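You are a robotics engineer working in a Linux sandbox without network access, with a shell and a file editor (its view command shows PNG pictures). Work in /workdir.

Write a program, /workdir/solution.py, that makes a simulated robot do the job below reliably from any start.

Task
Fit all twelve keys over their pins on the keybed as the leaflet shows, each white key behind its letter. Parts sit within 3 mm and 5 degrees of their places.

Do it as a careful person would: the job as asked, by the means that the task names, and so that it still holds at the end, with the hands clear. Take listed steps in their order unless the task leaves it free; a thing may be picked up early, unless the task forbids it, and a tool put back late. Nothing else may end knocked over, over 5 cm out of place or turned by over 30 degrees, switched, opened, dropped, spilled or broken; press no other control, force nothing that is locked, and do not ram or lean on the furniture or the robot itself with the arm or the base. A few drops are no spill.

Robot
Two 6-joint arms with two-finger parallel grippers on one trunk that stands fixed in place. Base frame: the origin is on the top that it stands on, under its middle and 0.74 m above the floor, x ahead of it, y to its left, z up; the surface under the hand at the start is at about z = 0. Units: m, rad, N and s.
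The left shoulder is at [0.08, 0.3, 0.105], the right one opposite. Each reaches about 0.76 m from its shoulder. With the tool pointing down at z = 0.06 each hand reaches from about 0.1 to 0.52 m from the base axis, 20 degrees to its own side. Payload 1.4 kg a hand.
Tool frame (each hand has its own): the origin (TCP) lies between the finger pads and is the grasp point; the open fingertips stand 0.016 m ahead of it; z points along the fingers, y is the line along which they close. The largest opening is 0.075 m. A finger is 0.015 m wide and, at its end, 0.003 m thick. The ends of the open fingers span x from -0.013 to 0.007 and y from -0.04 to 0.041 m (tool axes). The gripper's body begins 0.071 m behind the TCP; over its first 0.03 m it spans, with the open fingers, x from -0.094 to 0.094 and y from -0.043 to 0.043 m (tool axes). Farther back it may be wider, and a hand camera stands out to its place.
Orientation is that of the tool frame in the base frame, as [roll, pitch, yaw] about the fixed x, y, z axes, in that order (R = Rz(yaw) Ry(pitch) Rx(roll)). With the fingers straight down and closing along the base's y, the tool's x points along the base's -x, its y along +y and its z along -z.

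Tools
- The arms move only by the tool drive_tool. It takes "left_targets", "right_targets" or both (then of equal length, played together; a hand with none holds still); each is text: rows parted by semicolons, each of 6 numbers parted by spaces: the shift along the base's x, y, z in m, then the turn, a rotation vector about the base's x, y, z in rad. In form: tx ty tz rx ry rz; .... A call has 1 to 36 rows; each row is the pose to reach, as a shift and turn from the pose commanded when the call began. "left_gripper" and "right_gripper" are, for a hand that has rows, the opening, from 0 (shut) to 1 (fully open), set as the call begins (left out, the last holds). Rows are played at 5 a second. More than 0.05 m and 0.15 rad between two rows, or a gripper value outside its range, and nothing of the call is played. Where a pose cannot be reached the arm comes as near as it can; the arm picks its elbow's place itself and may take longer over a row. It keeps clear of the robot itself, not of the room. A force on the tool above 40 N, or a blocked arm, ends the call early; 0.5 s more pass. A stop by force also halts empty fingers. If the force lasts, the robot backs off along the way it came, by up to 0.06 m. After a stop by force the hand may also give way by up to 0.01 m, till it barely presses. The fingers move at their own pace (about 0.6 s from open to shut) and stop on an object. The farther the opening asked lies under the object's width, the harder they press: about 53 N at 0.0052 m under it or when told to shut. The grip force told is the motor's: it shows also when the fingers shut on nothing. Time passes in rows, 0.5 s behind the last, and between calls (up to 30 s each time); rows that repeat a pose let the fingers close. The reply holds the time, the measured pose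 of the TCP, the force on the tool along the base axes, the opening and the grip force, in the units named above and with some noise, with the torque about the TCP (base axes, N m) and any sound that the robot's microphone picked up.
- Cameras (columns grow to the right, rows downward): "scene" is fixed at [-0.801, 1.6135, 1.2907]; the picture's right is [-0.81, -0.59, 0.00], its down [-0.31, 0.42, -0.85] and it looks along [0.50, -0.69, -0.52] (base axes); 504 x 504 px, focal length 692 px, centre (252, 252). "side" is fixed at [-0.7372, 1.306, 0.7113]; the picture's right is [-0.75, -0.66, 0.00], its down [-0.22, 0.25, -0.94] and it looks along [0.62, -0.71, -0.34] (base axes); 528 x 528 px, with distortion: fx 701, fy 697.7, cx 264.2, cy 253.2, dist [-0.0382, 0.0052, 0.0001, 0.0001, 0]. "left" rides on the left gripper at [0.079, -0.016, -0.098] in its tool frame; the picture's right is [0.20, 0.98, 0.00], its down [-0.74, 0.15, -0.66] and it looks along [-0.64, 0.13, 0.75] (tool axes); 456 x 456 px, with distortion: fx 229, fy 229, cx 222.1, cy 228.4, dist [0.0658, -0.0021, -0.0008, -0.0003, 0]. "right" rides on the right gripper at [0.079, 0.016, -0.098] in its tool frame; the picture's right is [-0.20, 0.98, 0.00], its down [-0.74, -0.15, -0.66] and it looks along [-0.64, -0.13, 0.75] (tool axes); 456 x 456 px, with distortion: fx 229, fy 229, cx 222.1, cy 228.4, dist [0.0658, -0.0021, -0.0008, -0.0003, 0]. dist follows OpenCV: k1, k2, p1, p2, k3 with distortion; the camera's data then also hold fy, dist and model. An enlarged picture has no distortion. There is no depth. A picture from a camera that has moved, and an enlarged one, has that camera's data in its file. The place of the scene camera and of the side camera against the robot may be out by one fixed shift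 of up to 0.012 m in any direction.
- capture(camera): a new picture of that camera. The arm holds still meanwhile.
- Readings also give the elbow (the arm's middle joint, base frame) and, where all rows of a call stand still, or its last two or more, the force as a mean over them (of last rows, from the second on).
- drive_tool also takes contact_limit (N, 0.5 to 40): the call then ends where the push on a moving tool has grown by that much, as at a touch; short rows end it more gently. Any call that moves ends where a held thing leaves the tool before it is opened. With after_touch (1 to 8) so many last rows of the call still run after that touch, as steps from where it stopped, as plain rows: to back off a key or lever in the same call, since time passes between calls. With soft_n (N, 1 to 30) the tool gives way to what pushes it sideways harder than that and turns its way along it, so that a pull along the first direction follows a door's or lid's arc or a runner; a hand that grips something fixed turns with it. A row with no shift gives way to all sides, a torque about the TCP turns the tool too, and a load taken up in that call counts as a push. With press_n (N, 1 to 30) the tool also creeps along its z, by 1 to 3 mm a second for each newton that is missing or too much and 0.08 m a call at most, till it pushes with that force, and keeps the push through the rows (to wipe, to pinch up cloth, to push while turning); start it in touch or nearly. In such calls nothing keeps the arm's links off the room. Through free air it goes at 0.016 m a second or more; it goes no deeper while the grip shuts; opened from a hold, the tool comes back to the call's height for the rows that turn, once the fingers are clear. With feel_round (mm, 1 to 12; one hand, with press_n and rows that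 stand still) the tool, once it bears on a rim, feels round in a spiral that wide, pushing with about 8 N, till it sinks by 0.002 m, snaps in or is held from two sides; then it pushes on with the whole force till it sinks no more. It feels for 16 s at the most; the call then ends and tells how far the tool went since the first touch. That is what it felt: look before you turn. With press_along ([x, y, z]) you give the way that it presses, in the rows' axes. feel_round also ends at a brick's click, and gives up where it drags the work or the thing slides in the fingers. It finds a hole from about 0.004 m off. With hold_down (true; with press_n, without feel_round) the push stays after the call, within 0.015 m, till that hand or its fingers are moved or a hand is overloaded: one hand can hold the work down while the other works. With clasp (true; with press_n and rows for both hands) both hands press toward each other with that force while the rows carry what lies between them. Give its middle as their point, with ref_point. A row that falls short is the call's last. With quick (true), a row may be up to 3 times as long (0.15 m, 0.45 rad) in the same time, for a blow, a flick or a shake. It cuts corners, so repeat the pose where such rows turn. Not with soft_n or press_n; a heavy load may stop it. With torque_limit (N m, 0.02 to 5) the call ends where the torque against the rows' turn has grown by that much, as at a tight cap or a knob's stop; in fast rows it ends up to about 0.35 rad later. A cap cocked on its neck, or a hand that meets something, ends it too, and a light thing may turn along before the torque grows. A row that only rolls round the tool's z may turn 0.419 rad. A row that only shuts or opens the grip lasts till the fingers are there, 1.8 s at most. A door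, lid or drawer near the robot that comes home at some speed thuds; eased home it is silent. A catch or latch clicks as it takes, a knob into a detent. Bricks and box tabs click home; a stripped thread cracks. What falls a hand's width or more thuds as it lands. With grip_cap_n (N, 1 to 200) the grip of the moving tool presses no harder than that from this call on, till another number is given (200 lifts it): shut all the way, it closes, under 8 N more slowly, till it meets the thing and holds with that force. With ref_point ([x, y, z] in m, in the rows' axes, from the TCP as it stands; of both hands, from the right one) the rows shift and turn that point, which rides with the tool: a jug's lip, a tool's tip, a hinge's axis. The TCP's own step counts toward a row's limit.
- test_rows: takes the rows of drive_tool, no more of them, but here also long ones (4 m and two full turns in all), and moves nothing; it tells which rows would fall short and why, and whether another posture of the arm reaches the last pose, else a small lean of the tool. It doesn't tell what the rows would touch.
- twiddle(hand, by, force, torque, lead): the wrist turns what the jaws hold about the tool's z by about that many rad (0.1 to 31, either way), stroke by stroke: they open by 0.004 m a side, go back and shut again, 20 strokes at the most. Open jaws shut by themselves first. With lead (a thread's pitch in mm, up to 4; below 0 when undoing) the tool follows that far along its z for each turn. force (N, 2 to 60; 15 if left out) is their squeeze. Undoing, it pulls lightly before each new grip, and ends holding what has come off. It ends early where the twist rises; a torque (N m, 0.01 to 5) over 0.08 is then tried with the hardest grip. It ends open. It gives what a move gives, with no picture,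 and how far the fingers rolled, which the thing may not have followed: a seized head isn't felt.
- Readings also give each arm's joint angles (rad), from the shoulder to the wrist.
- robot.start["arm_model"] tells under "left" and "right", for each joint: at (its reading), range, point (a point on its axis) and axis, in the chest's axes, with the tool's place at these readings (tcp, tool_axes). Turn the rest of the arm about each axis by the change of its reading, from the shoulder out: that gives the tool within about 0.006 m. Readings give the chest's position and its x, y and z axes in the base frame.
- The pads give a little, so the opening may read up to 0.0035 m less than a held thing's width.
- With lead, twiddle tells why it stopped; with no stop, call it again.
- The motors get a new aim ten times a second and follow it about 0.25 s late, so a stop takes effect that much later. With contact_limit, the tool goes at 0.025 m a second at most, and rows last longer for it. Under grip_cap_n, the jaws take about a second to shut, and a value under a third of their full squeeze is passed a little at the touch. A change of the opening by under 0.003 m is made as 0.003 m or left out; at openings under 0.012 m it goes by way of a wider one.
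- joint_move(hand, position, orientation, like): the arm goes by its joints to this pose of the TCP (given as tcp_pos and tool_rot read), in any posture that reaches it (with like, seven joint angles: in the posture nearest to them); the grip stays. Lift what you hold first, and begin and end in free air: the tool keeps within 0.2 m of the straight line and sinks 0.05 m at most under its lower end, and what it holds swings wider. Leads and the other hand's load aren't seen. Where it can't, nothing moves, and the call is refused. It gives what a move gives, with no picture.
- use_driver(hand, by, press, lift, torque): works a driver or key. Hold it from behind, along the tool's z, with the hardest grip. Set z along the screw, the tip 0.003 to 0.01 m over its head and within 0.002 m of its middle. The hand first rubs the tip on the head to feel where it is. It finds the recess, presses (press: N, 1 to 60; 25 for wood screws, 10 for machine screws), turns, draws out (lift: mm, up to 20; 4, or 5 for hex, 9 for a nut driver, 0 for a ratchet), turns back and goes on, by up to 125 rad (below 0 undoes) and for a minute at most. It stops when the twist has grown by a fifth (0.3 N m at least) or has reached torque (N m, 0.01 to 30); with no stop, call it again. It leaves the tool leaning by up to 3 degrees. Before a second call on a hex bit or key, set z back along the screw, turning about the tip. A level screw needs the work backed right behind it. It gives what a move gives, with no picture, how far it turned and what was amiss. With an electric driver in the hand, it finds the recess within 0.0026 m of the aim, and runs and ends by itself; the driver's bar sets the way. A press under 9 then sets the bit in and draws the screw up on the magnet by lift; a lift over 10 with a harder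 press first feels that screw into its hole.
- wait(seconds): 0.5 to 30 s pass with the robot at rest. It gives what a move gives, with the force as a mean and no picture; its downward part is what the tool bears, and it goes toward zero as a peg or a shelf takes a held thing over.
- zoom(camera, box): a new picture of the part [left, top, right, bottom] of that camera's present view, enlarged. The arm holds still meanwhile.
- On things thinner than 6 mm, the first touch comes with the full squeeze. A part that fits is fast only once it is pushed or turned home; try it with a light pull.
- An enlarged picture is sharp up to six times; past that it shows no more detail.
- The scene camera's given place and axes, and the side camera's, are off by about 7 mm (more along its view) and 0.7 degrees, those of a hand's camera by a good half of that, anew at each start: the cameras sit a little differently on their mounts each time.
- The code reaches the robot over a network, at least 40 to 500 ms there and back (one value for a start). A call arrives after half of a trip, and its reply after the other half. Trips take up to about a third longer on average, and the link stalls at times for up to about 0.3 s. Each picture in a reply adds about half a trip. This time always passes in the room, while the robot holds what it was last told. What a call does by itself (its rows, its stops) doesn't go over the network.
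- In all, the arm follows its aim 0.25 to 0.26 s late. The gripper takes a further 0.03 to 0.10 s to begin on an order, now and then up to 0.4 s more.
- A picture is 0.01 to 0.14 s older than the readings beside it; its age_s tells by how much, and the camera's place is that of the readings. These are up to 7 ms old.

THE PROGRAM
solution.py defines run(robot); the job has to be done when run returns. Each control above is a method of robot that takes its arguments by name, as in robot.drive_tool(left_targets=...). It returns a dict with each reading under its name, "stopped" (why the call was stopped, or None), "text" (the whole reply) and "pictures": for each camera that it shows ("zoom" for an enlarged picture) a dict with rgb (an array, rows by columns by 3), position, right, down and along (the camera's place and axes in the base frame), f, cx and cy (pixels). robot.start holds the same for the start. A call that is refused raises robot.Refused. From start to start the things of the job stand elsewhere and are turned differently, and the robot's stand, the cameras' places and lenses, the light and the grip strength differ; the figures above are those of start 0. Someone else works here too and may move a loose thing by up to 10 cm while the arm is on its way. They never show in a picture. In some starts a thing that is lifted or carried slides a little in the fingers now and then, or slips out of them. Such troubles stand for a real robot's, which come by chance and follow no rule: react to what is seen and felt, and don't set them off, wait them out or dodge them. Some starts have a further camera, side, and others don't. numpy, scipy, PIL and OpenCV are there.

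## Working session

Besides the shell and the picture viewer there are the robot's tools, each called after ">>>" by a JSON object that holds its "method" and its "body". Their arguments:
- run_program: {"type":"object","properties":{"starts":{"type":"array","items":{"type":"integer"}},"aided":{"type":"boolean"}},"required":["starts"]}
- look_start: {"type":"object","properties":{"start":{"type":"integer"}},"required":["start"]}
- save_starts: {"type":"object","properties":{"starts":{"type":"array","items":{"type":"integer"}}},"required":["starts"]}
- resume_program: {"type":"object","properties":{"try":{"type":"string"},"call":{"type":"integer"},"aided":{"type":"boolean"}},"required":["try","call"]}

Start 0 reads:
time_s: 0.0
left_tcp_pos: [0.3964, 0.2968, 0.1167]
left_tool_rot: [-3.138, -0.028, -3.14]
left_wrist_force: [0.9, -0.7, -0.4]
left_ft_torque: [-0.01, 0.0, 0.01]
left_opening: 0.0749
left_grasp_force: 0.0
left_joint angles: [0.007, 0.452, 0.0, 1.307, 1.41, 1.567, 0.009]
left_elbow: [0.195, 0.299, 0.3431]
right_tcp_pos: [0.3967, -0.2966, 0.1244]
right_tool_rot: [3.136, -0.037, 3.141]
right_wrist_force: [0.7, 0.0, 0.7]
right_ft_torque: [-0.02, 0.02, -0.03]
right_opening: 0.0749
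right_grasp_force: 0.0
right_joint angles: [0.007, 0.464, 0.0, 1.26, 1.454, 1.566, 0.007]
right_elbow: [0.198, -0.2989, 0.341]
chest position: [0.0002, -0.0002, 0.105]
chest axes: [[1.0, 0.0, 0.0], [0.0, 1.0, 0.0], [0.0, 0.0, 1.0]]
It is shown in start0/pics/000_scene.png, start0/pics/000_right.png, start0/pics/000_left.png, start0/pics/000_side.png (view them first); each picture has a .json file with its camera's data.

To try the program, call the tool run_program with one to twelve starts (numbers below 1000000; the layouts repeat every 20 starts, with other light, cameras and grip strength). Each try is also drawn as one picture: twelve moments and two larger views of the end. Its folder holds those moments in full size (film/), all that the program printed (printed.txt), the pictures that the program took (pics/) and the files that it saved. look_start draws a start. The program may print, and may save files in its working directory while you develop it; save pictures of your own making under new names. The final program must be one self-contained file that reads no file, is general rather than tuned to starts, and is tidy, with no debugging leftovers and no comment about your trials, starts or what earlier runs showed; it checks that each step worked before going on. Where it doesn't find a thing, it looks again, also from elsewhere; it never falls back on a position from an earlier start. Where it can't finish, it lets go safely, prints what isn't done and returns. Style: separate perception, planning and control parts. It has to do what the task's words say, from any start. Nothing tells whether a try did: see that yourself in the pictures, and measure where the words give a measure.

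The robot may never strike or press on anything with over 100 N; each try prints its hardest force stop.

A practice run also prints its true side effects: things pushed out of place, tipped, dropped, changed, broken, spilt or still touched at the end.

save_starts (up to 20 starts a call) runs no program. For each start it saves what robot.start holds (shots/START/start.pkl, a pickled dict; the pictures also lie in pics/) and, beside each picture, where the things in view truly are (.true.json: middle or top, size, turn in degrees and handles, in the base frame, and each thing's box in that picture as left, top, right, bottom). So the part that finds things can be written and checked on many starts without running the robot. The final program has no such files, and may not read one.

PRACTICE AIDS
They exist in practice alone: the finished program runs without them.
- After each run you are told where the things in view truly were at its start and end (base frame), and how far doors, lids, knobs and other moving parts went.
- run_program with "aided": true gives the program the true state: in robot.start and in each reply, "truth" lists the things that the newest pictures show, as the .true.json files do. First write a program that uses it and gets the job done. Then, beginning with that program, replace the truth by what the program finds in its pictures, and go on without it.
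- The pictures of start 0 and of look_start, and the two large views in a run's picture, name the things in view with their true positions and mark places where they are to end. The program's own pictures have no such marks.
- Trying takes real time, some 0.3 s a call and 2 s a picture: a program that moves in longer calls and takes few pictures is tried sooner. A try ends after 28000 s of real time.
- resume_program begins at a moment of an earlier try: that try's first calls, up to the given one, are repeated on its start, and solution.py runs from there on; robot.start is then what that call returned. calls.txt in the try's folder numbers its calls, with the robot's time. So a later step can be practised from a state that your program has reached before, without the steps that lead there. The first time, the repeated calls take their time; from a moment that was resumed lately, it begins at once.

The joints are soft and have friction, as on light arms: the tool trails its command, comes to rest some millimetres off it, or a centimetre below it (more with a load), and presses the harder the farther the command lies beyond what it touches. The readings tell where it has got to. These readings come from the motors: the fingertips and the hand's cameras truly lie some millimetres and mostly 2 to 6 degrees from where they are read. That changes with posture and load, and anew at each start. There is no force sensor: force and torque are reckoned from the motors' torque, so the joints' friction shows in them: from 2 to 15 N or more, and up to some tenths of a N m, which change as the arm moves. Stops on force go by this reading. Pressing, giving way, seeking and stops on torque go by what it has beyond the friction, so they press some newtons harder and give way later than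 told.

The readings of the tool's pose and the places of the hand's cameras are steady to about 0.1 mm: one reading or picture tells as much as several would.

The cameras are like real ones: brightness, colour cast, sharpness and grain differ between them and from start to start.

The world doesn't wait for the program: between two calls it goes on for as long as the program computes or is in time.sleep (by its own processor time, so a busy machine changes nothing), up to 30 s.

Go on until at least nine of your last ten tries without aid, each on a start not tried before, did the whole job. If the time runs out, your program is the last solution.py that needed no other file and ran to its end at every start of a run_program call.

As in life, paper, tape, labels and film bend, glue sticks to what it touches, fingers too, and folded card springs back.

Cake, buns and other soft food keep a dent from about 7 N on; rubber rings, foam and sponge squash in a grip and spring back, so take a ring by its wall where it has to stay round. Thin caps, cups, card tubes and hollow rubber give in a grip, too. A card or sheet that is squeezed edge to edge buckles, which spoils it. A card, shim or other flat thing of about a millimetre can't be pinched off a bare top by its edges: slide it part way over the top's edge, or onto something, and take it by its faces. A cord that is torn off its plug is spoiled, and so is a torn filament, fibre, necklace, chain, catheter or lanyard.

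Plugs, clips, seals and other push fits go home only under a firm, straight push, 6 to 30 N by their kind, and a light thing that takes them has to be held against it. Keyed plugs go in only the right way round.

```bash
cd /workdir; ls -laR . | head -60; cat start0/pics/*.json; nproc; free -g; python3 -V; pip list 2>/dev/null
```

```text
.:
total 16
drwxr-xr-x  4 agent agent 4096 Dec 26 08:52 .
drwxr-xr-x 22 root  root  4096 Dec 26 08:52 ..
drwxr-xr-x  2 agent agent 4096 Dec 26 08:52 pics
drwxr-xr-x  3 agent agent 4096 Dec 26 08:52 start0

./pics:
total 8
drwxr-xr-x 2 agent agent 4096 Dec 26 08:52 .
drwxr-xr-x 4 agent agent 4096 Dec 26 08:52 ..

./start0:
total 12
drwxr-xr-x 3 agent agent 4096 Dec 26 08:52 .
drwxr-xr-x 4 agent agent 4096 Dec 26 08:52 ..
drwxr-xr-x 2 agent agent 4096 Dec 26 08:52 pics

./start0/pics:
total 1412
drwxr-xr-x 2 agent agent   4096 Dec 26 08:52 .
drwxr-xr-x 3 agent agent   4096 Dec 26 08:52 ..
-rw-r--r-- 1 agent agent    277 Jan  1  1970 000_left.json
-rw-r--r-- 1 agent agent 335944 Jan  1  1970 000_left.png
-rw-r--r-- 1 agent agent    279 Jan  1  1970 000_right.json
-rw-r--r-- 1 agent agent 240247 Jan  1  1970 000_right.png
-rw-r--r-- 1 agent agent    198 Jan  1  1970 000_scene.json
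-rw-r--r-- 1 agent agent 413024 Jan  1  1970 000_scene.png
-rw-r--r-- 1 agent agent    277 Jan  1  1970 000_side.json
-rw-r--r-- 1 agent agent 423067 Jan  1  1970 000_side.png
{"position": [0.3203, 0.2814, 0.2174], "right": [-0.2038, 0.979, 0.0014], "down": [0.7559, 0.1565, 0.6358], "along": [0.6222, 0.1307, -0.7719], "f": 229.0, "cx": 222.1, "cy": 228.4, "fy": 229.0, "dist": [0.0658, -0.0021, -0.0008, -0.0003, 0], "model": "radial", "age_s": 0.021}{"position": [0.3212, -0.2807, 0.2248], "right": [0.2038, 0.9791, -0.003], "down": [0.7614, -0.1566, 0.6291], "along": [0.6154, -0.1306, -0.7773], "f": 229.0, "cx": 222.1, "cy": 228.4, "fy": 229.0, "dist": [0.0658, -0.0021, -0.0008, -0.0003, 0], "model": "radial", "age_s": 0.02}{"position": [-0.801, 1.6135, 1.2907], "right": [-0.8062, -0.5917, 0.0], "down": [-0.3103, 0.4227, -0.8515], "along": [0.5038, -0.6864, -0.5244], "f": 692.4, "cx": 252.0, "cy": 252.0, "age_s": 0.07}{"position": [-0.7372, 1.306, 0.7113], "right": [-0.7521, -0.6591, 0.0], "down": [-0.2229, 0.2543, -0.9411], "along": [0.6202, -0.7078, -0.3382], "f": 701.0, "cx": 264.2, "cy": 253.2, "fy": 697.7, "dist": [-0.0382, 0.0052, 0.0001, 0.0001, 0], "model": "radial", "age_s": 0.069}2
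               total        used        free      shared  buff/cache   available
Mem:               3           0           3           0           0           3
Swap:              0           0           0
Python 3.13.15
```

View /workdir/start0/pics/000_scene.png

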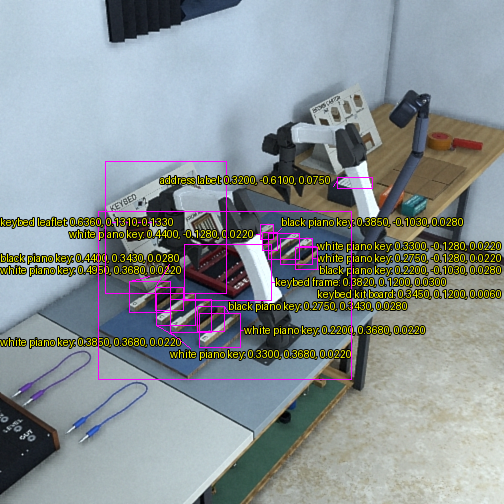

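View /workdir/start0/pics/000_right.png

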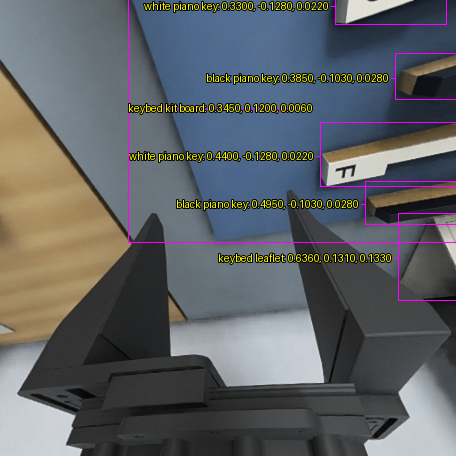

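View /workdir/start0/pics/000_left.png

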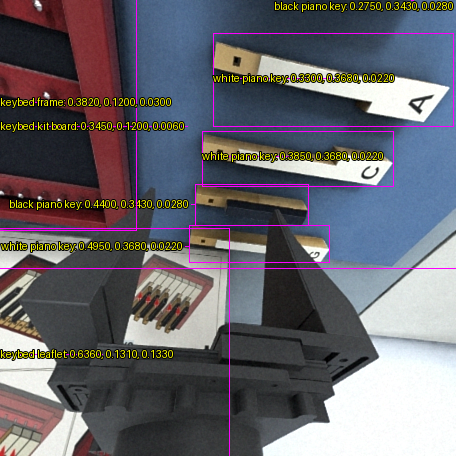

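View /workdir/start0/pics/000_side.png

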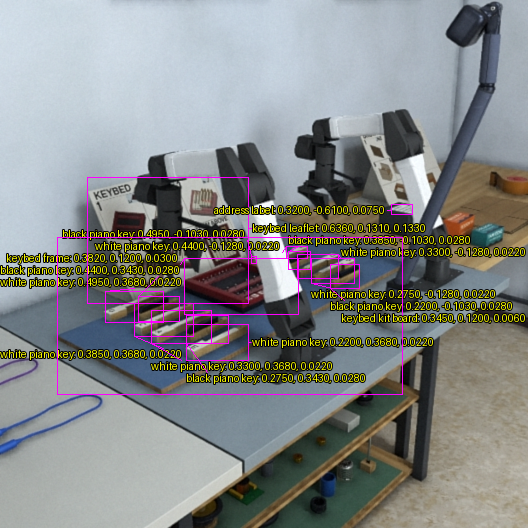

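>>> {"method": "save_starts", "body": {"starts": [0,1,2,3,4,5,6,7,8,9,10,11,12,13,14,15,16,17,18,19]}}

```text
shots/0: start.pkl, pics/000_scene.true.json, pics/000_right.true.json, pics/000_left.true.json, pics/000_side.true.json
shots/1: start.pkl, pics/000_scene.true.json, pics/000_right.true.json, pics/000_left.true.json, pics/000_side.true.json
shots/2: start.pkl, pics/000_scene.true.json, pics/000_right.true.json, pics/000_left.true.json, pics/000_side.true.json
shots/3: start.pkl, pics/000_scene.true.json, pics/000_right.true.json, pics/000_left.true.json, pics/000_side.true.json
shots/4: start.pkl, pics/000_scene.true.json, pics/000_right.true.json, pics/000_left.true.json, pics/000_side.true.json
shots/5: start.pkl, pics/000_scene.true.json, pics/000_right.true.json, pics/000_left.true.json, pics/000_side.true.json
shots/6: start.pkl, pics/000_scene.true.json, pics/000_right.true.json, pics/000_left.true.json, pics/000_side.true.json
shots/7: start.pkl, pics/000_scene.true.json, pics/000_right.true.json, pics/000_left.true.json, pics/000_side.true.json
shots/8: start.pkl, pics/000_scene.true.json, pics/000_right.true.json, pics/000_left.true.json, pics/000_side.true.json
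shots/9: start.pkl, pics/000_scene.true.json, pics/000_right.true.json, pics/000_left.true.json, pics/000_side.true.json
shots/10: start.pkl, pics/000_scene.true.json, pics/000_right.true.json, pics/000_left.true.json, pics/000_side.true.json
shots/11: start.pkl, pics/000_scene.true.json, pics/000_right.true.json, pics/000_left.true.json, pics/000_side.true.json
shots/12: start.pkl, pics/000_scene.true.json, pics/000_right.true.json, pics/000_left.true.json, pics/000_side.true.json
shots/13: start.pkl, pics/000_scene.true.json, pics/000_right.true.json, pics/000_left.true.json, pics/000_side.true.json
shots/14: start.pkl, pics/000_scene.true.json, pics/000_right.true.json, pics/000_left.true.json, pics/000_side.true.json
shots/15: start.pkl, pics/000_scene.true.json, pics/000_right.true.json, pics/000_left.true.json, pics/000_side.true.json
shots/16: start.pkl, pics/000_scene.true.json, pics/000_right.true.json, pics/000_left.true.json, pics/000_side.true.json
shots/17: start.pkl, pics/000_scene.true.json, pics/000_right.true.json, pics/000_left.true.json, pics/000_side.true.json
shots/18: start.pkl, pics/000_scene.true.json, pics/000_right.true.json, pics/000_left.true.json, pics/000_side.true.json
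shots/19: start.pkl, pics/000_scene.true.json, pics/000_right.true.json, pics/000_left.true.json, pics/000_side.true.json
```

```bash
cd /workdir; ls shots/0/pics; cat shots/0/pics/000_scene.true.json; echo; python3 -c "
import pickle
s=pickle.load(open('shots/0/start.pkl','rb'))
for k,v in s.items():
    if k=='pictures':
        for c,p in v.items(): print(c,{a:(b if a!='rgb' else b.shape) for a,b in p.items()})
    else: print(repr(k),v)
"; python3 -c "
import cv2,scipy,numpy,PIL; print(cv2.__version__,scipy.__version__,numpy.__version__,PIL.__version__)
import importlib
for m in ['matplotlib','mujoco','sklearn','torch','skimage']:
    try: importlib.import_module(m); print(m,'ok')
    except Exception as e: print(m,'no')
"
```

```text
000_left.json
000_left.png
000_left.true.json
000_right.json
000_right.png
000_right.true.json
000_scene.json
000_scene.png
000_scene.true.json
000_side.json
000_side.png
000_side.true.json
{"time_s": 0.0, "things": [{"name": "white piano key", "centre": [0.385, 0.368, 0.022], "size": [0.022, 0.165, 0.02], "yaw": -180.0, "tilt": 0, "foot_top_z": [0.012, 0.032], "box": [156, 293, 195, 325]}, {"name": "white piano key", "centre": [0.33, -0.128, 0.022], "size": [0.022, 0.165, 0.02], "yaw": 0.0, "tilt": 0, "foot_top_z": [0.012, 0.032], "box": [268, 233, 299, 259]}, {"name": "white piano key", "centre": [0.22, 0.368, 0.022], "size": [0.022, 0.165, 0.02], "yaw": -180.0, "tilt": 0, "foot_top_z": [0.012, 0.032], "box": [199, 313, 240, 347]}, {"name": "white piano key", "centre": [0.44, -0.128, 0.022], "size": [0.022, 0.165, 0.02], "yaw": 0.0, "tilt": 0, "foot_top_z": [0.012, 0.032], "box": [260, 224, 273, 239]}, {"name": "white piano key", "centre": [0.495, 0.368, 0.022], "size": [0.022, 0.165, 0.02], "yaw": -180.0, "tilt": 0, "foot_top_z": [0.012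, 0.032], "box": [129, 281, 170, 312]}, {"name": "white piano key", "centre": [0.33, 0.368, 0.022], "size": [0.022, 0.165, 0.02], "yaw": -180.0, "tilt": 0, "foot_top_z": [0.012, 0.032], "box": [170, 299, 211, 332]}, {"name": "white piano key", "centre": [0.275, -0.128, 0.022], "size": [0.022, 0.165, 0.02], "yaw": 0.0, "tilt": 0, "foot_top_z": [0.012, 0.032], "box": [280, 238, 312, 264]}, {"name": "black piano key", "centre": [0.275, 0.343, 0.028], "size": [0.011, 0.116, 0.032], "yaw": -180.0, "tilt": 0, "foot_top_z": [0.012, 0.044], "box": [197, 306, 224, 331]}, {"name": "black piano key", "centre": [0.44, 0.343, 0.028], "size": [0.011, 0.116, 0.032], "yaw": -180.0, "tilt": 0, "foot_top_z": [0.012, 0.044], "box": [155, 287, 183, 310]}, {"name": "black piano key", "centre": [0.22, -0.103, 0.028], "size": [0.011, 0.116, 0.032], "yaw": 0.0, "tilt": 0, "foot_top_z": [0.012, 0.044], "box": [295, 247, 317, 269]}, {"name": "black piano key", "centre": [0.385, -0.103, 0.028], "size": [0.011, 0.116, 0.032], "yaw": 0.0, "tilt": 0, "foot_top_z": [0.012, 0.044], "box": [262, 232, 277, 250]}, {"name": "black piano key", "centre": [0.495, -0.103, 0.028], "size": [0.011, 0.116, 0.032], "yaw": 0.0, "tilt": 0, "foot_top_z": [0.012, 0.044]}, {"name": "keybed frame", "centre": [0.382, 0.12, 0.03], "size": [0.208, 0.202, 0.036], "yaw": -90.0, "tilt": 0, "foot_top_z": [0.012, 0.048], "box": [184, 244, 271, 300]}, {"name": "keybed kit board", "centre": [0.345, 0.12, 0.006], "size": [0.9, 0.35, 0.012], "yaw": -90.0, "tilt": 0, "foot_top_z": [0.0, 0.012], "box": [98, 211, 351, 379]}, {"name": "keybed leaflet", "centre": [0.636, 0.131, 0.133], "size": [0.42, 0.193, 0.265], "yaw": -89.0, "tilt": 0, "foot_top_z": [0.0, 0.265], "box": [105, 161, 226, 293]}, {"name": "address label", "centre": [0.32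, -0.61, 0.075], "size": [0.076, 0.114, 0.0], "yaw": -90.0, "tilt": 0, "foot_top_z": [0.075, 0.076], "box": [337, 177, 372, 188]}]}
'stopped' None
'text' time_s: 0.0
left_tcp_pos: [0.3964, 0.2968, 0.1167]
left_tool_rot: [-3.138, -0.028, -3.14]
left_wrist_force: [0.9, -0.7, -0.4]
left_ft_torque: [-0.01, 0.0, 0.01]
left_opening: 0.0749
left_grasp_force: 0.0
left_joint angles: [0.007, 0.452, 0.0, 1.307, 1.41, 1.567, 0.009]
left_elbow: [0.195, 0.299, 0.3431]
right_tcp_pos: [0.3967, -0.2966, 0.1244]
right_tool_rot: [3.136, -0.037, 3.141]
right_wrist_force: [0.7, 0.0, 0.7]
right_ft_torque: [-0.02, 0.02, -0.03]
right_opening: 0.0749
right_grasp_force: 0.0
right_joint angles: [0.007, 0.464, 0.0, 1.26, 1.454, 1.566, 0.007]
right_elbow: [0.198, -0.2989, 0.341]
chest position: [0.0002, -0.0002, 0.105]
chest axes: [[1.0, 0.0, 0.0], [0.0, 1.0, 0.0], [0.0, 0.0, 1.0]]
'time_s' 0.0
'left_tcp_pos' [0.3964, 0.2968, 0.1167]
'left_tool_rot' [-3.138, -0.028, -3.14]
'left_wrist_force' [0.9, -0.7, -0.4]
'left_ft_torque' [-0.01, 0.0, 0.01]
'left_opening' 0.0749
'left_grasp_force' 0.0
'left_joint angles' [0.007, 0.452, 0.0, 1.307, 1.41, 1.567, 0.009]
'left_elbow' [0.195, 0.299, 0.3431]
'right_tcp_pos' [0.3967, -0.2966, 0.1244]
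'right_tool_rot' [3.136, -0.037, 3.141]
'right_wrist_force' [0.7, 0.0, 0.7]
'right_ft_torque' [-0.02, 0.02, -0.03]
'right_opening' 0.0749
'right_grasp_force' 0.0
'right_joint angles' [0.007, 0.464, 0.0, 1.26, 1.454, 1.566, 0.007]
'right_elbow' [0.198, -0.2989, 0.341]
'chest position' [0.0002, -0.0002, 0.105]
'chest axes' [[1.0, 0.0, 0.0], [0.0, 1.0, 0.0], [0.0, 0.0, 1.0]]
scene {'position': array([-0.801 ,  1.6135,  1.2907]), 'right': array([-0.8062, -0.5917,  0.    ]), 'down': array([-0.3103,  0.4227, -0.8515]), 'along': array([ 0.5038, -0.6864, -0.5244]), 'f': 692.4, 'cx': 252.0, 'cy': 252.0, 'age_s': 0.07, 'rgb': (504, 504, 3)}
right {'position': array([ 0.3212, -0.2807,  0.2248]), 'right': array([ 0.2038,  0.9791, -0.003 ]), 'down': array([ 0.7614, -0.1566,  0.6291]), 'along': array([ 0.6154, -0.1306, -0.7773]), 'f': 229.0, 'cx': 222.1, 'cy': 228.4, 'fy': 229.0, 'dist': array([ 0.0658, -0.0021, -0.0008, -0.0003,  0.    ]), 'model': 'radial', 'age_s': 0.02, 'rgb': (456, 456, 3)}
left {'position': array([0.3203, 0.2814, 0.2174]), 'right': array([-0.2038,  0.979 ,  0.0014]), 'down': array([0.7559, 0.1565, 0.6358]), 'along': array([ 0.6222,  0.1307, -0.7719]), 'f': 229.0, 'cx': 222.1, 'cy': 228.4, 'fy': 229.0, 'dist': array([ 0.0658, -0.0021, -0.0008, -0.0003,  0.    ]), 'model': 'radial', 'age_s': 0.021, 'rgb': (456, 456, 3)}
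side {'position': array([-0.7372,  1.306 ,  0.7113]), 'right': array([-0.7521, -0.6591,  0.    ]), 'down': array([-0.2229,  0.2543, -0.9411]), 'along': array([ 0.6202, -0.7078, -0.3382]), 'f': 701.0, 'cx': 264.2, 'cy': 253.2, 'fy': 697.7, 'dist': array([-0.0382,  0.0052,  0.0001,  0.0001,  0.    ]), 'model': 'radial', 'age_s': 0.069, 'rgb': (528, 528, 3)}
'arm_model' {'left': {'at': [0.00646, 0.45152, 0.0, 1.30743, 1.40988, 1.56678, 0.00855], 'range': [[-2.58309, 3.01942], [-1.53589, 2.05949], [0.0, 0.0], [0.03491, 3.05433], [-1.53589, 1.53589], [0.03491, 3.10669], [-2.05949, 2.05949]], 'point': [[0.06, 0.3, -0.0409], [0.08, 0.2998, 0.0], [0.08, 0.2998, 0.0], [0.1952, 0.2991, 0.2376], [0.4471, 0.2975, 0.2507], [0.4846, 0.2972, 0.1756], [0.4441, 0.2974, 0.1414]], 'axis': [[0.0, 0.0, -1.0], [0.0065, 1.0, 0.0], [0.0, 0.0, 0.0], [0.0065, 1.0, 0.0], [0.0065, 1.0, 0.0], [0.9996, -0.0065, -0.0273], [0.0273, 0.0038, 0.9996]], 'slides': [False, False, False, False, False, False, False], 'tcp': [0.3965, 0.2968, 0.0117], 'tool_axes': [[-0.9996, -0.0021, 0.0273], [-0.0022, 1.0, -0.0038], [-0.0273, -0.0038, -0.9996]]}, 'right': {'at': [0.00698, 0.46408, 0.0, 1.26013, 1.45351, 1.56591, 0.00663], 'range': [[-2.58309, 3.01942], [-1.53589, 2.05949], [0.0, 0.0], [0.03491, 3.05433], [-1.53589, 1.53589], [0.03491, 3.10669], [-2.05949, 2.05949]], 'point': [[0.06, -0.3, -0.0409], [0.08, -0.2998, 0.0], [0.08, -0.2998, 0.0], [0.1982, -0.299, 0.2361], [0.4495, -0.2972, 0.258], [0.4863, -0.297, 0.1826], [0.4455, -0.2971, 0.1487]], 'axis': [[0.0, 0.0, 1.0], [-0.007, 1.0, 0.0], [0.0, 0.0, 0.0], [-0.007, 1.0, 0.0], [-0.007, 1.0, 0.0], [-0.9993, -0.007, 0.0361], [-0.0361, 0.0047, -0.9993]], 'slides': [False, False, False, False, False, False, False], 'tcp': [0.3968, -0.2965, 0.0194], 'tool_axes': [[-0.9994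, -0.0003, 0.0361], [-0.0001, 1.0, 0.0047], [-0.0361, 0.0047, -0.9993]]}}
4.12.0 1.16.1 2.3.5 12.3.0
matplotlib no
mujoco ok
sklearn no
torch no
skimage no
```

```bash
cd /workdir; python3 -c "
import json,glob,pickle
for s in range(20):
    th={}
    for f in glob.glob(f'shots/{s}/pics/*.true.json'):
        for t in json.load(open(f))['things']:
            th[(t['name'],tuple(t['centre']))]=t
    st=pickle.load(open(f'shots/{s}/start.pkl','rb'))
    print('START',s,list(st['pictures']),st['left_tcp_pos'],st['right_tcp_pos'],st['chest position'],st['pictures']['scene']['position'],st['pictures']['left']['f'],st['pictures']['left']['rgb'].shape, st['arm_model']['left']['point'][1])
    ks=[]
    for k,t in sorted(th.items()):
        if 'piano' in k[0]: ks.append((k[0][0],t['centre'][0],t['centre'][1],t['yaw']))
        else: print('   ',t['name'],t['centre'],t['size'],t['yaw'])
    print('   ',sorted(ks,key=lambda k:(k[2]>0.1,k[1])))
"
```

```text
START 0 ['scene', 'right', 'left', 'side'] [0.3964, 0.2968, 0.1167] [0.3967, -0.2966, 0.1244] [0.0002, -0.0002, 0.105] [-0.801   1.6135  1.2907] 229.0 (456, 456, 3) [0.08, 0.2998, 0.0]
    address label [0.32, -0.61, 0.075] [0.076, 0.114, 0.0] -90.0
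    keybed frame [0.382, 0.12, 0.03] [0.208, 0.202, 0.036] -90.0
    keybed kit board [0.345, 0.12, 0.006] [0.9, 0.35, 0.012] -90.0
    keybed leaflet [0.636, 0.131, 0.133] [0.42, 0.193, 0.265] -89.0
    [('b', 0.22, -0.103, 0.0), ('w', 0.275, -0.128, 0.0), ('w', 0.33, -0.128, 0.0), ('b', 0.385, -0.103, 0.0), ('w', 0.44, -0.128, 0.0), ('b', 0.495, -0.103, 0.0), ('w', 0.22, 0.368, -180.0), ('b', 0.275, 0.343, -180.0), ('w', 0.33, 0.368, -180.0), ('w', 0.385, 0.368, -180.0), ('b', 0.44, 0.343, -180.0), ('w', 0.495, 0.368, -180.0)]
START 1 ['scene', 'right', 'left', 'side'] [0.3977, 0.296, 0.1011] [0.3955, -0.2969, 0.1212] [0.0, -0.0, 0.105] [0.52   0.8545 1.1102] 229.0 (456, 456, 3) [0.08, 0.2998, 0.0]
    address label [0.32, -0.66, 0.075] [0.076, 0.114, 0.0] -90.0
    keybed frame [0.382, 0.07, 0.03] [0.208, 0.202, 0.036] -90.0
    keybed kit board [0.345, 0.07, 0.006] [0.9, 0.35, 0.012] -90.0
    keybed leaflet [0.63, 0.098, 0.133] [0.42, 0.193, 0.265] -90.0
    [('b', 0.22, -0.153, 0.0), ('w', 0.275, -0.178, 0.0), ('w', 0.33, -0.178, 0.0), ('b', 0.385, -0.153, 0.0), ('w', 0.44, -0.178, 0.0), ('b', 0.495, -0.153, 0.0), ('w', 0.22, 0.318, -180.0), ('b', 0.275, 0.293, -180.0), ('w', 0.33, 0.318, -180.0), ('w', 0.385, 0.318, -180.0), ('b', 0.44, 0.293, -180.0), ('w', 0.495, 0.318, -180.0)]
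START 2 ['scene', 'right', 'left', 'side'] [0.3972, 0.2971, 0.1098] [0.3971, -0.2966, 0.1188] [0.0001, 0.0002, 0.1051] [-0.3053  0.597   0.639 ] 229.0 (456, 456, 3) [0.08, 0.2999, 0.0]
    address label [0.32, -0.66, 0.075] [0.076, 0.114, 0.0] -90.0
    keybed frame [0.382, 0.07, 0.03] [0.208, 0.202, 0.036] -90.0
    keybed kit board [0.345, 0.07, 0.006] [0.9, 0.35, 0.012] -90.0
    keybed leaflet [0.63, 0.07, 0.133] [0.42, 0.193, 0.265] -90.0
    [('b', 0.22, -0.153, 0.0), ('w', 0.275, -0.178, 0.0), ('w', 0.33, -0.178, 0.0), ('b', 0.385, -0.153, 0.0), ('w', 0.44, -0.178, 0.0), ('b', 0.495, -0.153, 0.0), ('w', 0.22, 0.318, -180.0), ('b', 0.275, 0.293, -180.0), ('w', 0.33, 0.318, -180.0), ('w', 0.385, 0.318, -180.0), ('b', 0.44, 0.293, -180.0), ('w', 0.495, 0.318, -180.0)]
START 3 ['scene', 'right', 'left', 'side'] [0.3968, 0.2967, 0.1102] [0.3968, -0.2967, 0.1184] [-0.0, 0.0001, 0.105] [-0.5017  0.7991  0.8501] 229.0 (456, 456, 3) [0.08, 0.2998, 0.0]
    address label [0.32, -0.66, 0.075] [0.076, 0.114, 0.0] -90.0
    keybed frame [0.382, 0.07, 0.03] [0.208, 0.202, 0.036] -90.0
    keybed kit board [0.345, 0.07, 0.006] [0.9, 0.35, 0.012] -90.0
    keybed leaflet [0.63, 0.07, 0.133] [0.42, 0.193, 0.265] -90.0
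    [('b', 0.22, -0.153, 0.0), ('w', 0.275, -0.178, 0.0), ('w', 0.33, -0.178, 0.0), ('b', 0.385, -0.153, 0.0), ('w', 0.44, -0.178, 0.0), ('b', 0.495, -0.153, 0.0), ('w', 0.22, 0.318, -180.0), ('b', 0.275, 0.293, -180.0), ('w', 0.33, 0.318, -180.0), ('w', 0.385, 0.318, -180.0), ('b', 0.44, 0.293, -180.0), ('w', 0.495, 0.318, -180.0)]
START 4 ['scene', 'right', 'left', 'side'] [0.3973, 0.2964, 0.1101] [0.3977, -0.2963, 0.1183] [-0.0, -0.0, 0.105] [0.3502 0.6879 0.8191] 229.0 (456, 456, 3) [0.08, 0.2998, 0.0]
    address label [0.32, -0.66, 0.075] [0.076, 0.114, 0.0] -90.0
    keybed frame [0.382, 0.07, 0.03] [0.208, 0.202, 0.036] -90.0
    keybed kit board [0.345, 0.07, 0.006] [0.9, 0.35, 0.012] -90.0
    keybed leaflet [0.63, 0.07, 0.133] [0.42, 0.193, 0.265] -90.0
    [('b', 0.22, -0.153, 0.0), ('w', 0.275, -0.178, 0.0), ('w', 0.33, -0.178, 0.0), ('b', 0.385, -0.153, 0.0), ('w', 0.44, -0.178, 0.0), ('b', 0.495, -0.153, 0.0), ('w', 0.22, 0.318, -180.0), ('b', 0.275, 0.293, -180.0), ('w', 0.33, 0.318, -180.0), ('w', 0.385, 0.318, -180.0), ('b', 0.44, 0.293, -180.0), ('w', 0.495, 0.318, -180.0)]
START 5 ['scene', 'right', 'left', 'side'] [0.3964, 0.2968, 0.1096] [0.3981, -0.297, 0.1172] [0.0001, 0.0, 0.1049] [0.1658 0.5865 0.9106] 229.0 (456, 456, 3) [0.08, 0.2998, 0.0]
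    address label [0.32, -0.66, 0.075] [0.076, 0.114, 0.0] -90.0
    keybed frame [0.382, 0.07, 0.03] [0.208, 0.202, 0.036] -90.0
    keybed kit board [0.345, 0.07, 0.006] [0.9, 0.35, 0.012] -90.0
    keybed leaflet [0.63, 0.07, 0.133] [0.42, 0.193, 0.265] -90.0
    [('b', 0.22, -0.153, 0.0), ('w', 0.275, -0.178, 0.0), ('w', 0.33, -0.178, 0.0), ('b', 0.385, -0.153, 0.0), ('w', 0.44, -0.178, 0.0), ('b', 0.495, -0.153, 0.0), ('w', 0.22, 0.318, -180.0), ('b', 0.275, 0.293, -180.0), ('w', 0.33, 0.318, -180.0), ('w', 0.385, 0.318, -180.0), ('b', 0.44, 0.293, -180.0), ('w', 0.495, 0.318, -180.0)]
START 6 ['scene', 'right', 'left', 'side'] [0.3969, 0.2969, 0.102] [0.3981, -0.2966, 0.1165] [-0.0001, 0.0002, 0.1051] [-0.1646 -0.3483  0.8823] 229.0 (456, 456, 3) [0.08, 0.2999, 0.0]
    address label [0.32, -0.66, 0.075] [0.076, 0.114, 0.0] -90.0
    keybed frame [0.382, 0.07, 0.03] [0.208, 0.202, 0.036] -90.0
    keybed kit board [0.345, 0.07, 0.006] [0.9, 0.35, 0.012] -90.0
    keybed leaflet [0.63, 0.07, 0.133] [0.42, 0.193, 0.265] -90.0
    [('b', 0.22, -0.153, 0.0), ('w', 0.275, -0.178, 0.0), ('w', 0.33, -0.178, 0.0), ('b', 0.385, -0.153, 0.0), ('w', 0.44, -0.178, 0.0), ('b', 0.495, -0.153, 0.0), ('w', 0.22, 0.318, -180.0), ('b', 0.275, 0.293, -180.0), ('w', 0.33, 0.318, -180.0), ('w', 0.385, 0.318, -180.0), ('b', 0.44, 0.293, -180.0), ('w', 0.495, 0.318, -180.0)]
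START 7 ['scene', 'right', 'left', 'side'] [0.3965, 0.2965, 0.1102] [0.3976, -0.2966, 0.1182] [-0.0, 0.0001, 0.105] [0.3789 0.7877 1.1937] 229.0 (456, 456, 3) [0.08, 0.2998, 0.0]
    address label [0.32, -0.66, 0.075] [0.076, 0.114, 0.0] -90.0
    keybed frame [0.382, 0.07, 0.03] [0.208, 0.202, 0.036] -90.0
    keybed kit board [0.345, 0.07, 0.006] [0.9, 0.35, 0.012] -90.0
    keybed leaflet [0.63, 0.07, 0.133] [0.42, 0.193, 0.265] -90.0
    [('b', 0.22, -0.153, 0.0), ('w', 0.275, -0.178, 0.0), ('w', 0.33, -0.178, 0.0), ('b', 0.385, -0.153, 0.0), ('w', 0.44, -0.178, 0.0), ('b', 0.495, -0.153, 0.0), ('w', 0.22, 0.318, -180.0), ('b', 0.275, 0.293, -180.0), ('w', 0.33, 0.318, -180.0), ('w', 0.385, 0.318, -180.0), ('b', 0.44, 0.293, -180.0), ('w', 0.495, 0.318, -180.0)]
START 8 ['scene', 'right', 'left', 'side'] [0.3974, 0.2964, 0.1089] [0.398, -0.2966, 0.1168] [0.0, -0.0, 0.105] [-0.6908 -0.9177  1.1357] 229.0 (456, 456, 3) [0.08, 0.2998, 0.0]
    address label [0.32, -0.66, 0.075] [0.076, 0.114, 0.0] -90.0
    keybed frame [0.382, 0.07, 0.03] [0.208, 0.202, 0.036] -90.0
    keybed kit board [0.345, 0.07, 0.006] [0.9, 0.35, 0.012] -90.0
    keybed leaflet [0.63, 0.07, 0.133] [0.42, 0.193, 0.265] -90.0
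    [('b', 0.22, -0.153, 0.0), ('w', 0.275, -0.178, 0.0), ('w', 0.33, -0.178, 0.0), ('b', 0.385, -0.153, 0.0), ('w', 0.44, -0.178, 0.0), ('b', 0.495, -0.153, 0.0), ('w', 0.22, 0.318, -180.0), ('b', 0.275, 0.293, -180.0), ('w', 0.33, 0.318, -180.0), ('w', 0.385, 0.318, -180.0), ('b', 0.44, 0.293, -180.0), ('w', 0.495, 0.318, -180.0)]
START 9 ['scene', 'right', 'left', 'side'] [0.3976, 0.2969, 0.1092] [0.3975, -0.2966, 0.117] [0.0, 0.0, 0.105] [-0.1451 -0.3594  0.8869] 229.0 (456, 456, 3) [0.08, 0.2998, 0.0]
    keybed frame [0.382, 0.07, 0.03] [0.208, 0.202, 0.036] -90.0
    keybed kit board [0.345, 0.07, 0.006] [0.9, 0.35, 0.012] -90.0
    keybed leaflet [0.63, 0.07, 0.133] [0.42, 0.193, 0.265] -90.0
    label feeder [0.346, -0.66, 0.038] [0.12, 0.118, 0.075] -90.0
    [('b', 0.22, -0.153, 0.0), ('w', 0.275, -0.178, 0.0), ('w', 0.33, -0.178, 0.0), ('b', 0.385, -0.153, 0.0), ('w', 0.44, -0.178, 0.0), ('b', 0.495, -0.153, 0.0), ('w', 0.22, 0.318, -180.0), ('b', 0.275, 0.293, -180.0), ('w', 0.33, 0.318, -180.0), ('w', 0.385, 0.318, -180.0), ('b', 0.44, 0.293, -180.0), ('w', 0.495, 0.318, -180.0)]
START 10 ['scene', 'right', 'left', 'side'] [0.3973, 0.2968, 0.1097] [0.398, -0.2963, 0.1181] [0.0001, 0.0001, 0.1051] [-0.2431  0.5323  0.7693] 229.0 (456, 456, 3) [0.08, 0.2998, 0.0]
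    address label [0.32, -0.66, 0.075] [0.076, 0.114, 0.0] -90.0
    keybed frame [0.382, 0.07, 0.03] [0.208, 0.202, 0.036] -90.0
    keybed kit board [0.345, 0.07, 0.006] [0.9, 0.35, 0.012] -90.0
    keybed leaflet [0.63, 0.07, 0.133] [0.42, 0.193, 0.265] -90.0
    [('b', 0.22, -0.153, 0.0), ('w', 0.275, -0.178, 0.0), ('w', 0.33, -0.178, 0.0), ('b', 0.385, -0.153, 0.0), ('w', 0.44, -0.178, 0.0), ('b', 0.495, -0.153, 0.0), ('w', 0.22, 0.318, -180.0), ('b', 0.275, 0.293, -180.0), ('w', 0.33, 0.318, -180.0), ('w', 0.385, 0.318, -180.0), ('b', 0.44, 0.293, -180.0), ('w', 0.495, 0.318, -180.0)]
START 11 ['scene', 'right', 'left', 'side'] [0.3974, 0.2968, 0.1101] [0.3974, -0.2971, 0.1185] [-0.0, -0.0001, 0.1051] [-0.2479  0.879   1.5298] 229.0 (456, 456, 3) [0.08, 0.2998, 0.0]
    address label [0.32, -0.66, 0.075] [0.076, 0.114, 0.0] -90.0
    keybed frame [0.382, 0.07, 0.03] [0.208, 0.202, 0.036] -90.0
    keybed kit board [0.345, 0.07, 0.006] [0.9, 0.35, 0.012] -90.0
    keybed leaflet [0.63, 0.07, 0.133] [0.42, 0.193, 0.265] -90.0
    [('b', 0.22, -0.153, 0.0), ('w', 0.275, -0.178, 0.0), ('w', 0.33, -0.178, 0.0), ('b', 0.385, -0.153, 0.0), ('w', 0.44, -0.178, 0.0), ('b', 0.495, -0.153, 0.0), ('w', 0.22, 0.318, -180.0), ('b', 0.275, 0.293, -180.0), ('w', 0.33, 0.318, -180.0), ('w', 0.385, 0.318, -180.0), ('b', 0.44, 0.293, -180.0), ('w', 0.495, 0.318, -180.0)]
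START 12 ['scene', 'right', 'left', 'side'] [0.3966, 0.2965, 0.1097] [0.3973, -0.2966, 0.1178] [0.0001, -0.0001, 0.1048] [0.1771 0.7678 1.2137] 229.0 (456, 456, 3) [0.08, 0.2998, 0.0]
    address label [0.32, -0.66, 0.075] [0.076, 0.114, 0.0] -90.0
    keybed frame [0.382, 0.07, 0.03] [0.208, 0.202, 0.036] -90.0
    keybed kit board [0.345, 0.07, 0.006] [0.9, 0.35, 0.012] -90.0
    keybed leaflet [0.63, 0.07, 0.133] [0.42, 0.193, 0.265] -90.0
    [('b', 0.22, -0.153, 0.0), ('w', 0.275, -0.178, 0.0), ('w', 0.33, -0.178, 0.0), ('b', 0.385, -0.153, 0.0), ('w', 0.44, -0.178, 0.0), ('b', 0.495, -0.153, 0.0), ('w', 0.22, 0.318, -180.0), ('b', 0.275, 0.293, -180.0), ('w', 0.33, 0.318, -180.0), ('w', 0.385, 0.318, -180.0), ('b', 0.44, 0.293, -180.0), ('w', 0.495, 0.318, -180.0)]
START 13 ['scene', 'right', 'left', 'side'] [0.3973, 0.2973, 0.1064] [0.3986, -0.2967, 0.1164] [0.0002, -0.0002, 0.1049] [0.2249 0.6105 0.8966] 229.0 (456, 456, 3) [0.08, 0.2999, 0.0]
    address label [0.32, -0.66, 0.075] [0.076, 0.114, 0.0] -90.0
    keybed frame [0.382, 0.07, 0.03] [0.208, 0.202, 0.036] -90.0
    keybed kit board [0.345, 0.07, 0.006] [0.9, 0.35, 0.012] -90.0
    keybed leaflet [0.63, 0.07, 0.133] [0.42, 0.193, 0.265] -90.0
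    [('b', 0.22, -0.153, 0.0), ('w', 0.275, -0.178, 0.0), ('w', 0.33, -0.178, 0.0), ('b', 0.385, -0.153, 0.0), ('w', 0.44, -0.178, 0.0), ('b', 0.495, -0.153, 0.0), ('w', 0.22, 0.318, -180.0), ('b', 0.275, 0.293, -180.0), ('w', 0.33, 0.318, -180.0), ('w', 0.385, 0.318, -180.0), ('b', 0.44, 0.293, -180.0), ('w', 0.495, 0.318, -180.0)]
START 14 ['scene', 'right', 'left', 'side'] [0.396, 0.2965, 0.1109] [0.3955, -0.2963, 0.1194] [0.0001, -0.0001, 0.1049] [-0.2761  0.6259  0.6383] 229.0 (456, 456, 3) [0.08, 0.2998, 0.0]
    address label [0.32, -0.66, 0.075] [0.076, 0.114, 0.0] -90.0
    keybed frame [0.382, 0.07, 0.03] [0.208, 0.202, 0.036] -90.0
    keybed kit board [0.345, 0.07, 0.006] [0.9, 0.35, 0.012] -90.0
    keybed leaflet [0.63, 0.07, 0.133] [0.42, 0.193, 0.265] -90.0
    [('b', 0.22, -0.153, 0.0), ('w', 0.275, -0.178, 0.0), ('w', 0.33, -0.178, 0.0), ('b', 0.385, -0.153, 0.0), ('w', 0.44, -0.178, 0.0), ('b', 0.495, -0.153, 0.0), ('w', 0.22, 0.318, -180.0), ('b', 0.275, 0.293, -180.0), ('w', 0.33, 0.318, -180.0), ('w', 0.385, 0.318, -180.0), ('b', 0.44, 0.293, -180.0), ('w', 0.495, 0.318, -180.0)]
START 15 ['scene', 'right', 'left', 'side'] [0.3975, 0.2965, 0.1102] [0.3969, -0.2968, 0.1185] [0.0001, -0.0, 0.105] [-0.7568 -1.3558  1.4642] 229.0 (456, 456, 3) [0.08, 0.2998, 0.0]
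    address label [0.32, -0.66, 0.075] [0.076, 0.114, 0.0] -90.0
    keybed frame [0.382, 0.07, 0.03] [0.208, 0.202, 0.036] -90.0
    keybed kit board [0.345, 0.07, 0.006] [0.9, 0.35, 0.012] -90.0
    keybed leaflet [0.63, 0.07, 0.133] [0.42, 0.193, 0.265] -90.0
    [('b', 0.22, -0.153, 0.0), ('w', 0.275, -0.178, 0.0), ('w', 0.33, -0.178, 0.0), ('b', 0.385, -0.153, 0.0), ('w', 0.44, -0.178, 0.0), ('b', 0.495, -0.153, 0.0), ('w', 0.22, 0.318, -180.0), ('b', 0.275, 0.293, -180.0), ('w', 0.33, 0.318, -180.0), ('w', 0.385, 0.318, -180.0), ('b', 0.44, 0.293, -180.0), ('w', 0.495, 0.318, -180.0)]
START 16 ['scene', 'right', 'left', 'side'] [0.3972, 0.2962, 0.1102] [0.3967, -0.2964, 0.1188] [-0.0, 0.0001, 0.1049] [0.124  0.6176 0.8796] 229.0 (456, 456, 3) [0.08, 0.2998, 0.0]
    address label [0.32, -0.66, 0.075] [0.076, 0.114, 0.0] -90.0
    keybed frame [0.382, 0.07, 0.03] [0.208, 0.202, 0.036] -90.0
    keybed kit board [0.345, 0.07, 0.006] [0.9, 0.35, 0.012] -90.0
    keybed leaflet [0.63, 0.07, 0.133] [0.42, 0.193, 0.265] -90.0
    [('b', 0.22, -0.153, 0.0), ('w', 0.275, -0.178, 0.0), ('w', 0.33, -0.178, 0.0), ('b', 0.385, -0.153, 0.0), ('w', 0.44, -0.178, 0.0), ('b', 0.495, -0.153, 0.0), ('w', 0.22, 0.318, -180.0), ('b', 0.275, 0.293, -180.0), ('w', 0.33, 0.318, -180.0), ('w', 0.385, 0.318, -180.0), ('b', 0.44, 0.293, -180.0), ('w', 0.495, 0.318, -180.0)]
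START 17 ['scene', 'right', 'left', 'side'] [0.3983, 0.2971, 0.1087] [0.3974, -0.2961, 0.1172] [-0.0001, 0.0001, 0.1051] [-0.0664  1.0205  1.489 ] 229.0 (456, 456, 3) [0.08, 0.2998, 0.0]
    address label [0.32, -0.66, 0.075] [0.076, 0.114, 0.0] -90.0
    keybed frame [0.382, 0.07, 0.03] [0.208, 0.202, 0.036] -90.0
    keybed kit board [0.345, 0.07, 0.006] [0.9, 0.35, 0.012] -90.0
    keybed leaflet [0.63, 0.07, 0.133] [0.42, 0.193, 0.265] -90.0
    [('b', 0.22, -0.153, 0.0), ('w', 0.275, -0.178, 0.0), ('w', 0.33, -0.178, 0.0), ('b', 0.385, -0.153, 0.0), ('w', 0.44, -0.178, 0.0), ('b', 0.495, -0.153, 0.0), ('w', 0.22, 0.318, -180.0), ('b', 0.275, 0.293, -180.0), ('w', 0.33, 0.318, -180.0), ('w', 0.385, 0.318, -180.0), ('b', 0.44, 0.293, -180.0), ('w', 0.495, 0.318, -180.0)]
START 18 ['scene', 'right', 'left', 'side'] [0.3968, 0.2968, 0.1003] [0.3953, -0.2967, 0.1196] [-0.0, -0.0001, 0.105] [-0.8533 -1.2202  1.5261] 229.0 (456, 456, 3) [0.08, 0.2998, 0.0]
    address label [0.32, -0.66, 0.075] [0.076, 0.114, 0.0] -90.0
    keybed frame [0.382, 0.07, 0.03] [0.208, 0.202, 0.036] -90.0
    keybed kit board [0.345, 0.07, 0.006] [0.9, 0.35, 0.012] -90.0
    keybed leaflet [0.63, 0.07, 0.133] [0.42, 0.193, 0.265] -90.0
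    [('b', 0.22, -0.153, 0.0), ('w', 0.275, -0.178, 0.0), ('w', 0.33, -0.178, 0.0), ('b', 0.385, -0.153, 0.0), ('w', 0.44, -0.178, 0.0), ('b', 0.495, -0.153, 0.0), ('w', 0.22, 0.318, -180.0), ('b', 0.275, 0.293, -180.0), ('w', 0.33, 0.318, -180.0), ('w', 0.385, 0.318, -180.0), ('b', 0.44, 0.293, -180.0), ('w', 0.495, 0.318, -180.0)]
START 19 ['scene', 'right', 'left', 'side'] [0.3984, 0.2963, 0.1092] [0.3978, -0.2964, 0.1183] [0.0001, -0.0, 0.1051] [-0.4025  0.815   1.5008] 229.0 (456, 456, 3) [0.08, 0.2998, 0.0]
    address label [0.32, -0.66, 0.075] [0.076, 0.114, 0.0] -90.0
    keybed frame [0.382, 0.07, 0.03] [0.208, 0.202, 0.036] -90.0
    keybed kit board [0.345, 0.07, 0.006] [0.9, 0.35, 0.012] -90.0
    keybed leaflet [0.63, 0.07, 0.133] [0.42, 0.193, 0.265] -90.0
    [('b', 0.22, -0.153, 0.0), ('w', 0.275, -0.178, 0.0), ('w', 0.33, -0.178, 0.0), ('b', 0.385, -0.153, 0.0), ('w', 0.44, -0.178, 0.0), ('b', 0.495, -0.153, 0.0), ('w', 0.22, 0.318, -180.0), ('b', 0.275, 0.293, -180.0), ('w', 0.33, 0.318, -180.0), ('w', 0.385, 0.318, -180.0), ('b', 0.44, 0.293, -180.0), ('w', 0.495, 0.318, -180.0)]
```

```bash
cd /workdir; python3 -c "
import pickle,cv2,numpy as np
for nm,cams in (('ov_scene',['scene']),('ov_left',['left']),('ov_right',['right'])):
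    ims=[]
    for s in range(20):
        st=pickle.load(open(f'shots/{s}/start.pkl','rb'))
        im=cv2.resize(st['pictures'][cams[0]]['rgb'],(400,400),interpolation=cv2.INTER_AREA)[:,:,::-1].copy()
        cv2.putText(im,str(s),(5,25),0,0.9,(0,255,255),2)
        ims.append(im)
    cv2.imwrite(f'pics/{nm}.png',np.vstack([np.hstack(ims[i*5:i*5+5]) for i in range(4)]))
"
```

```text
(no output)
```

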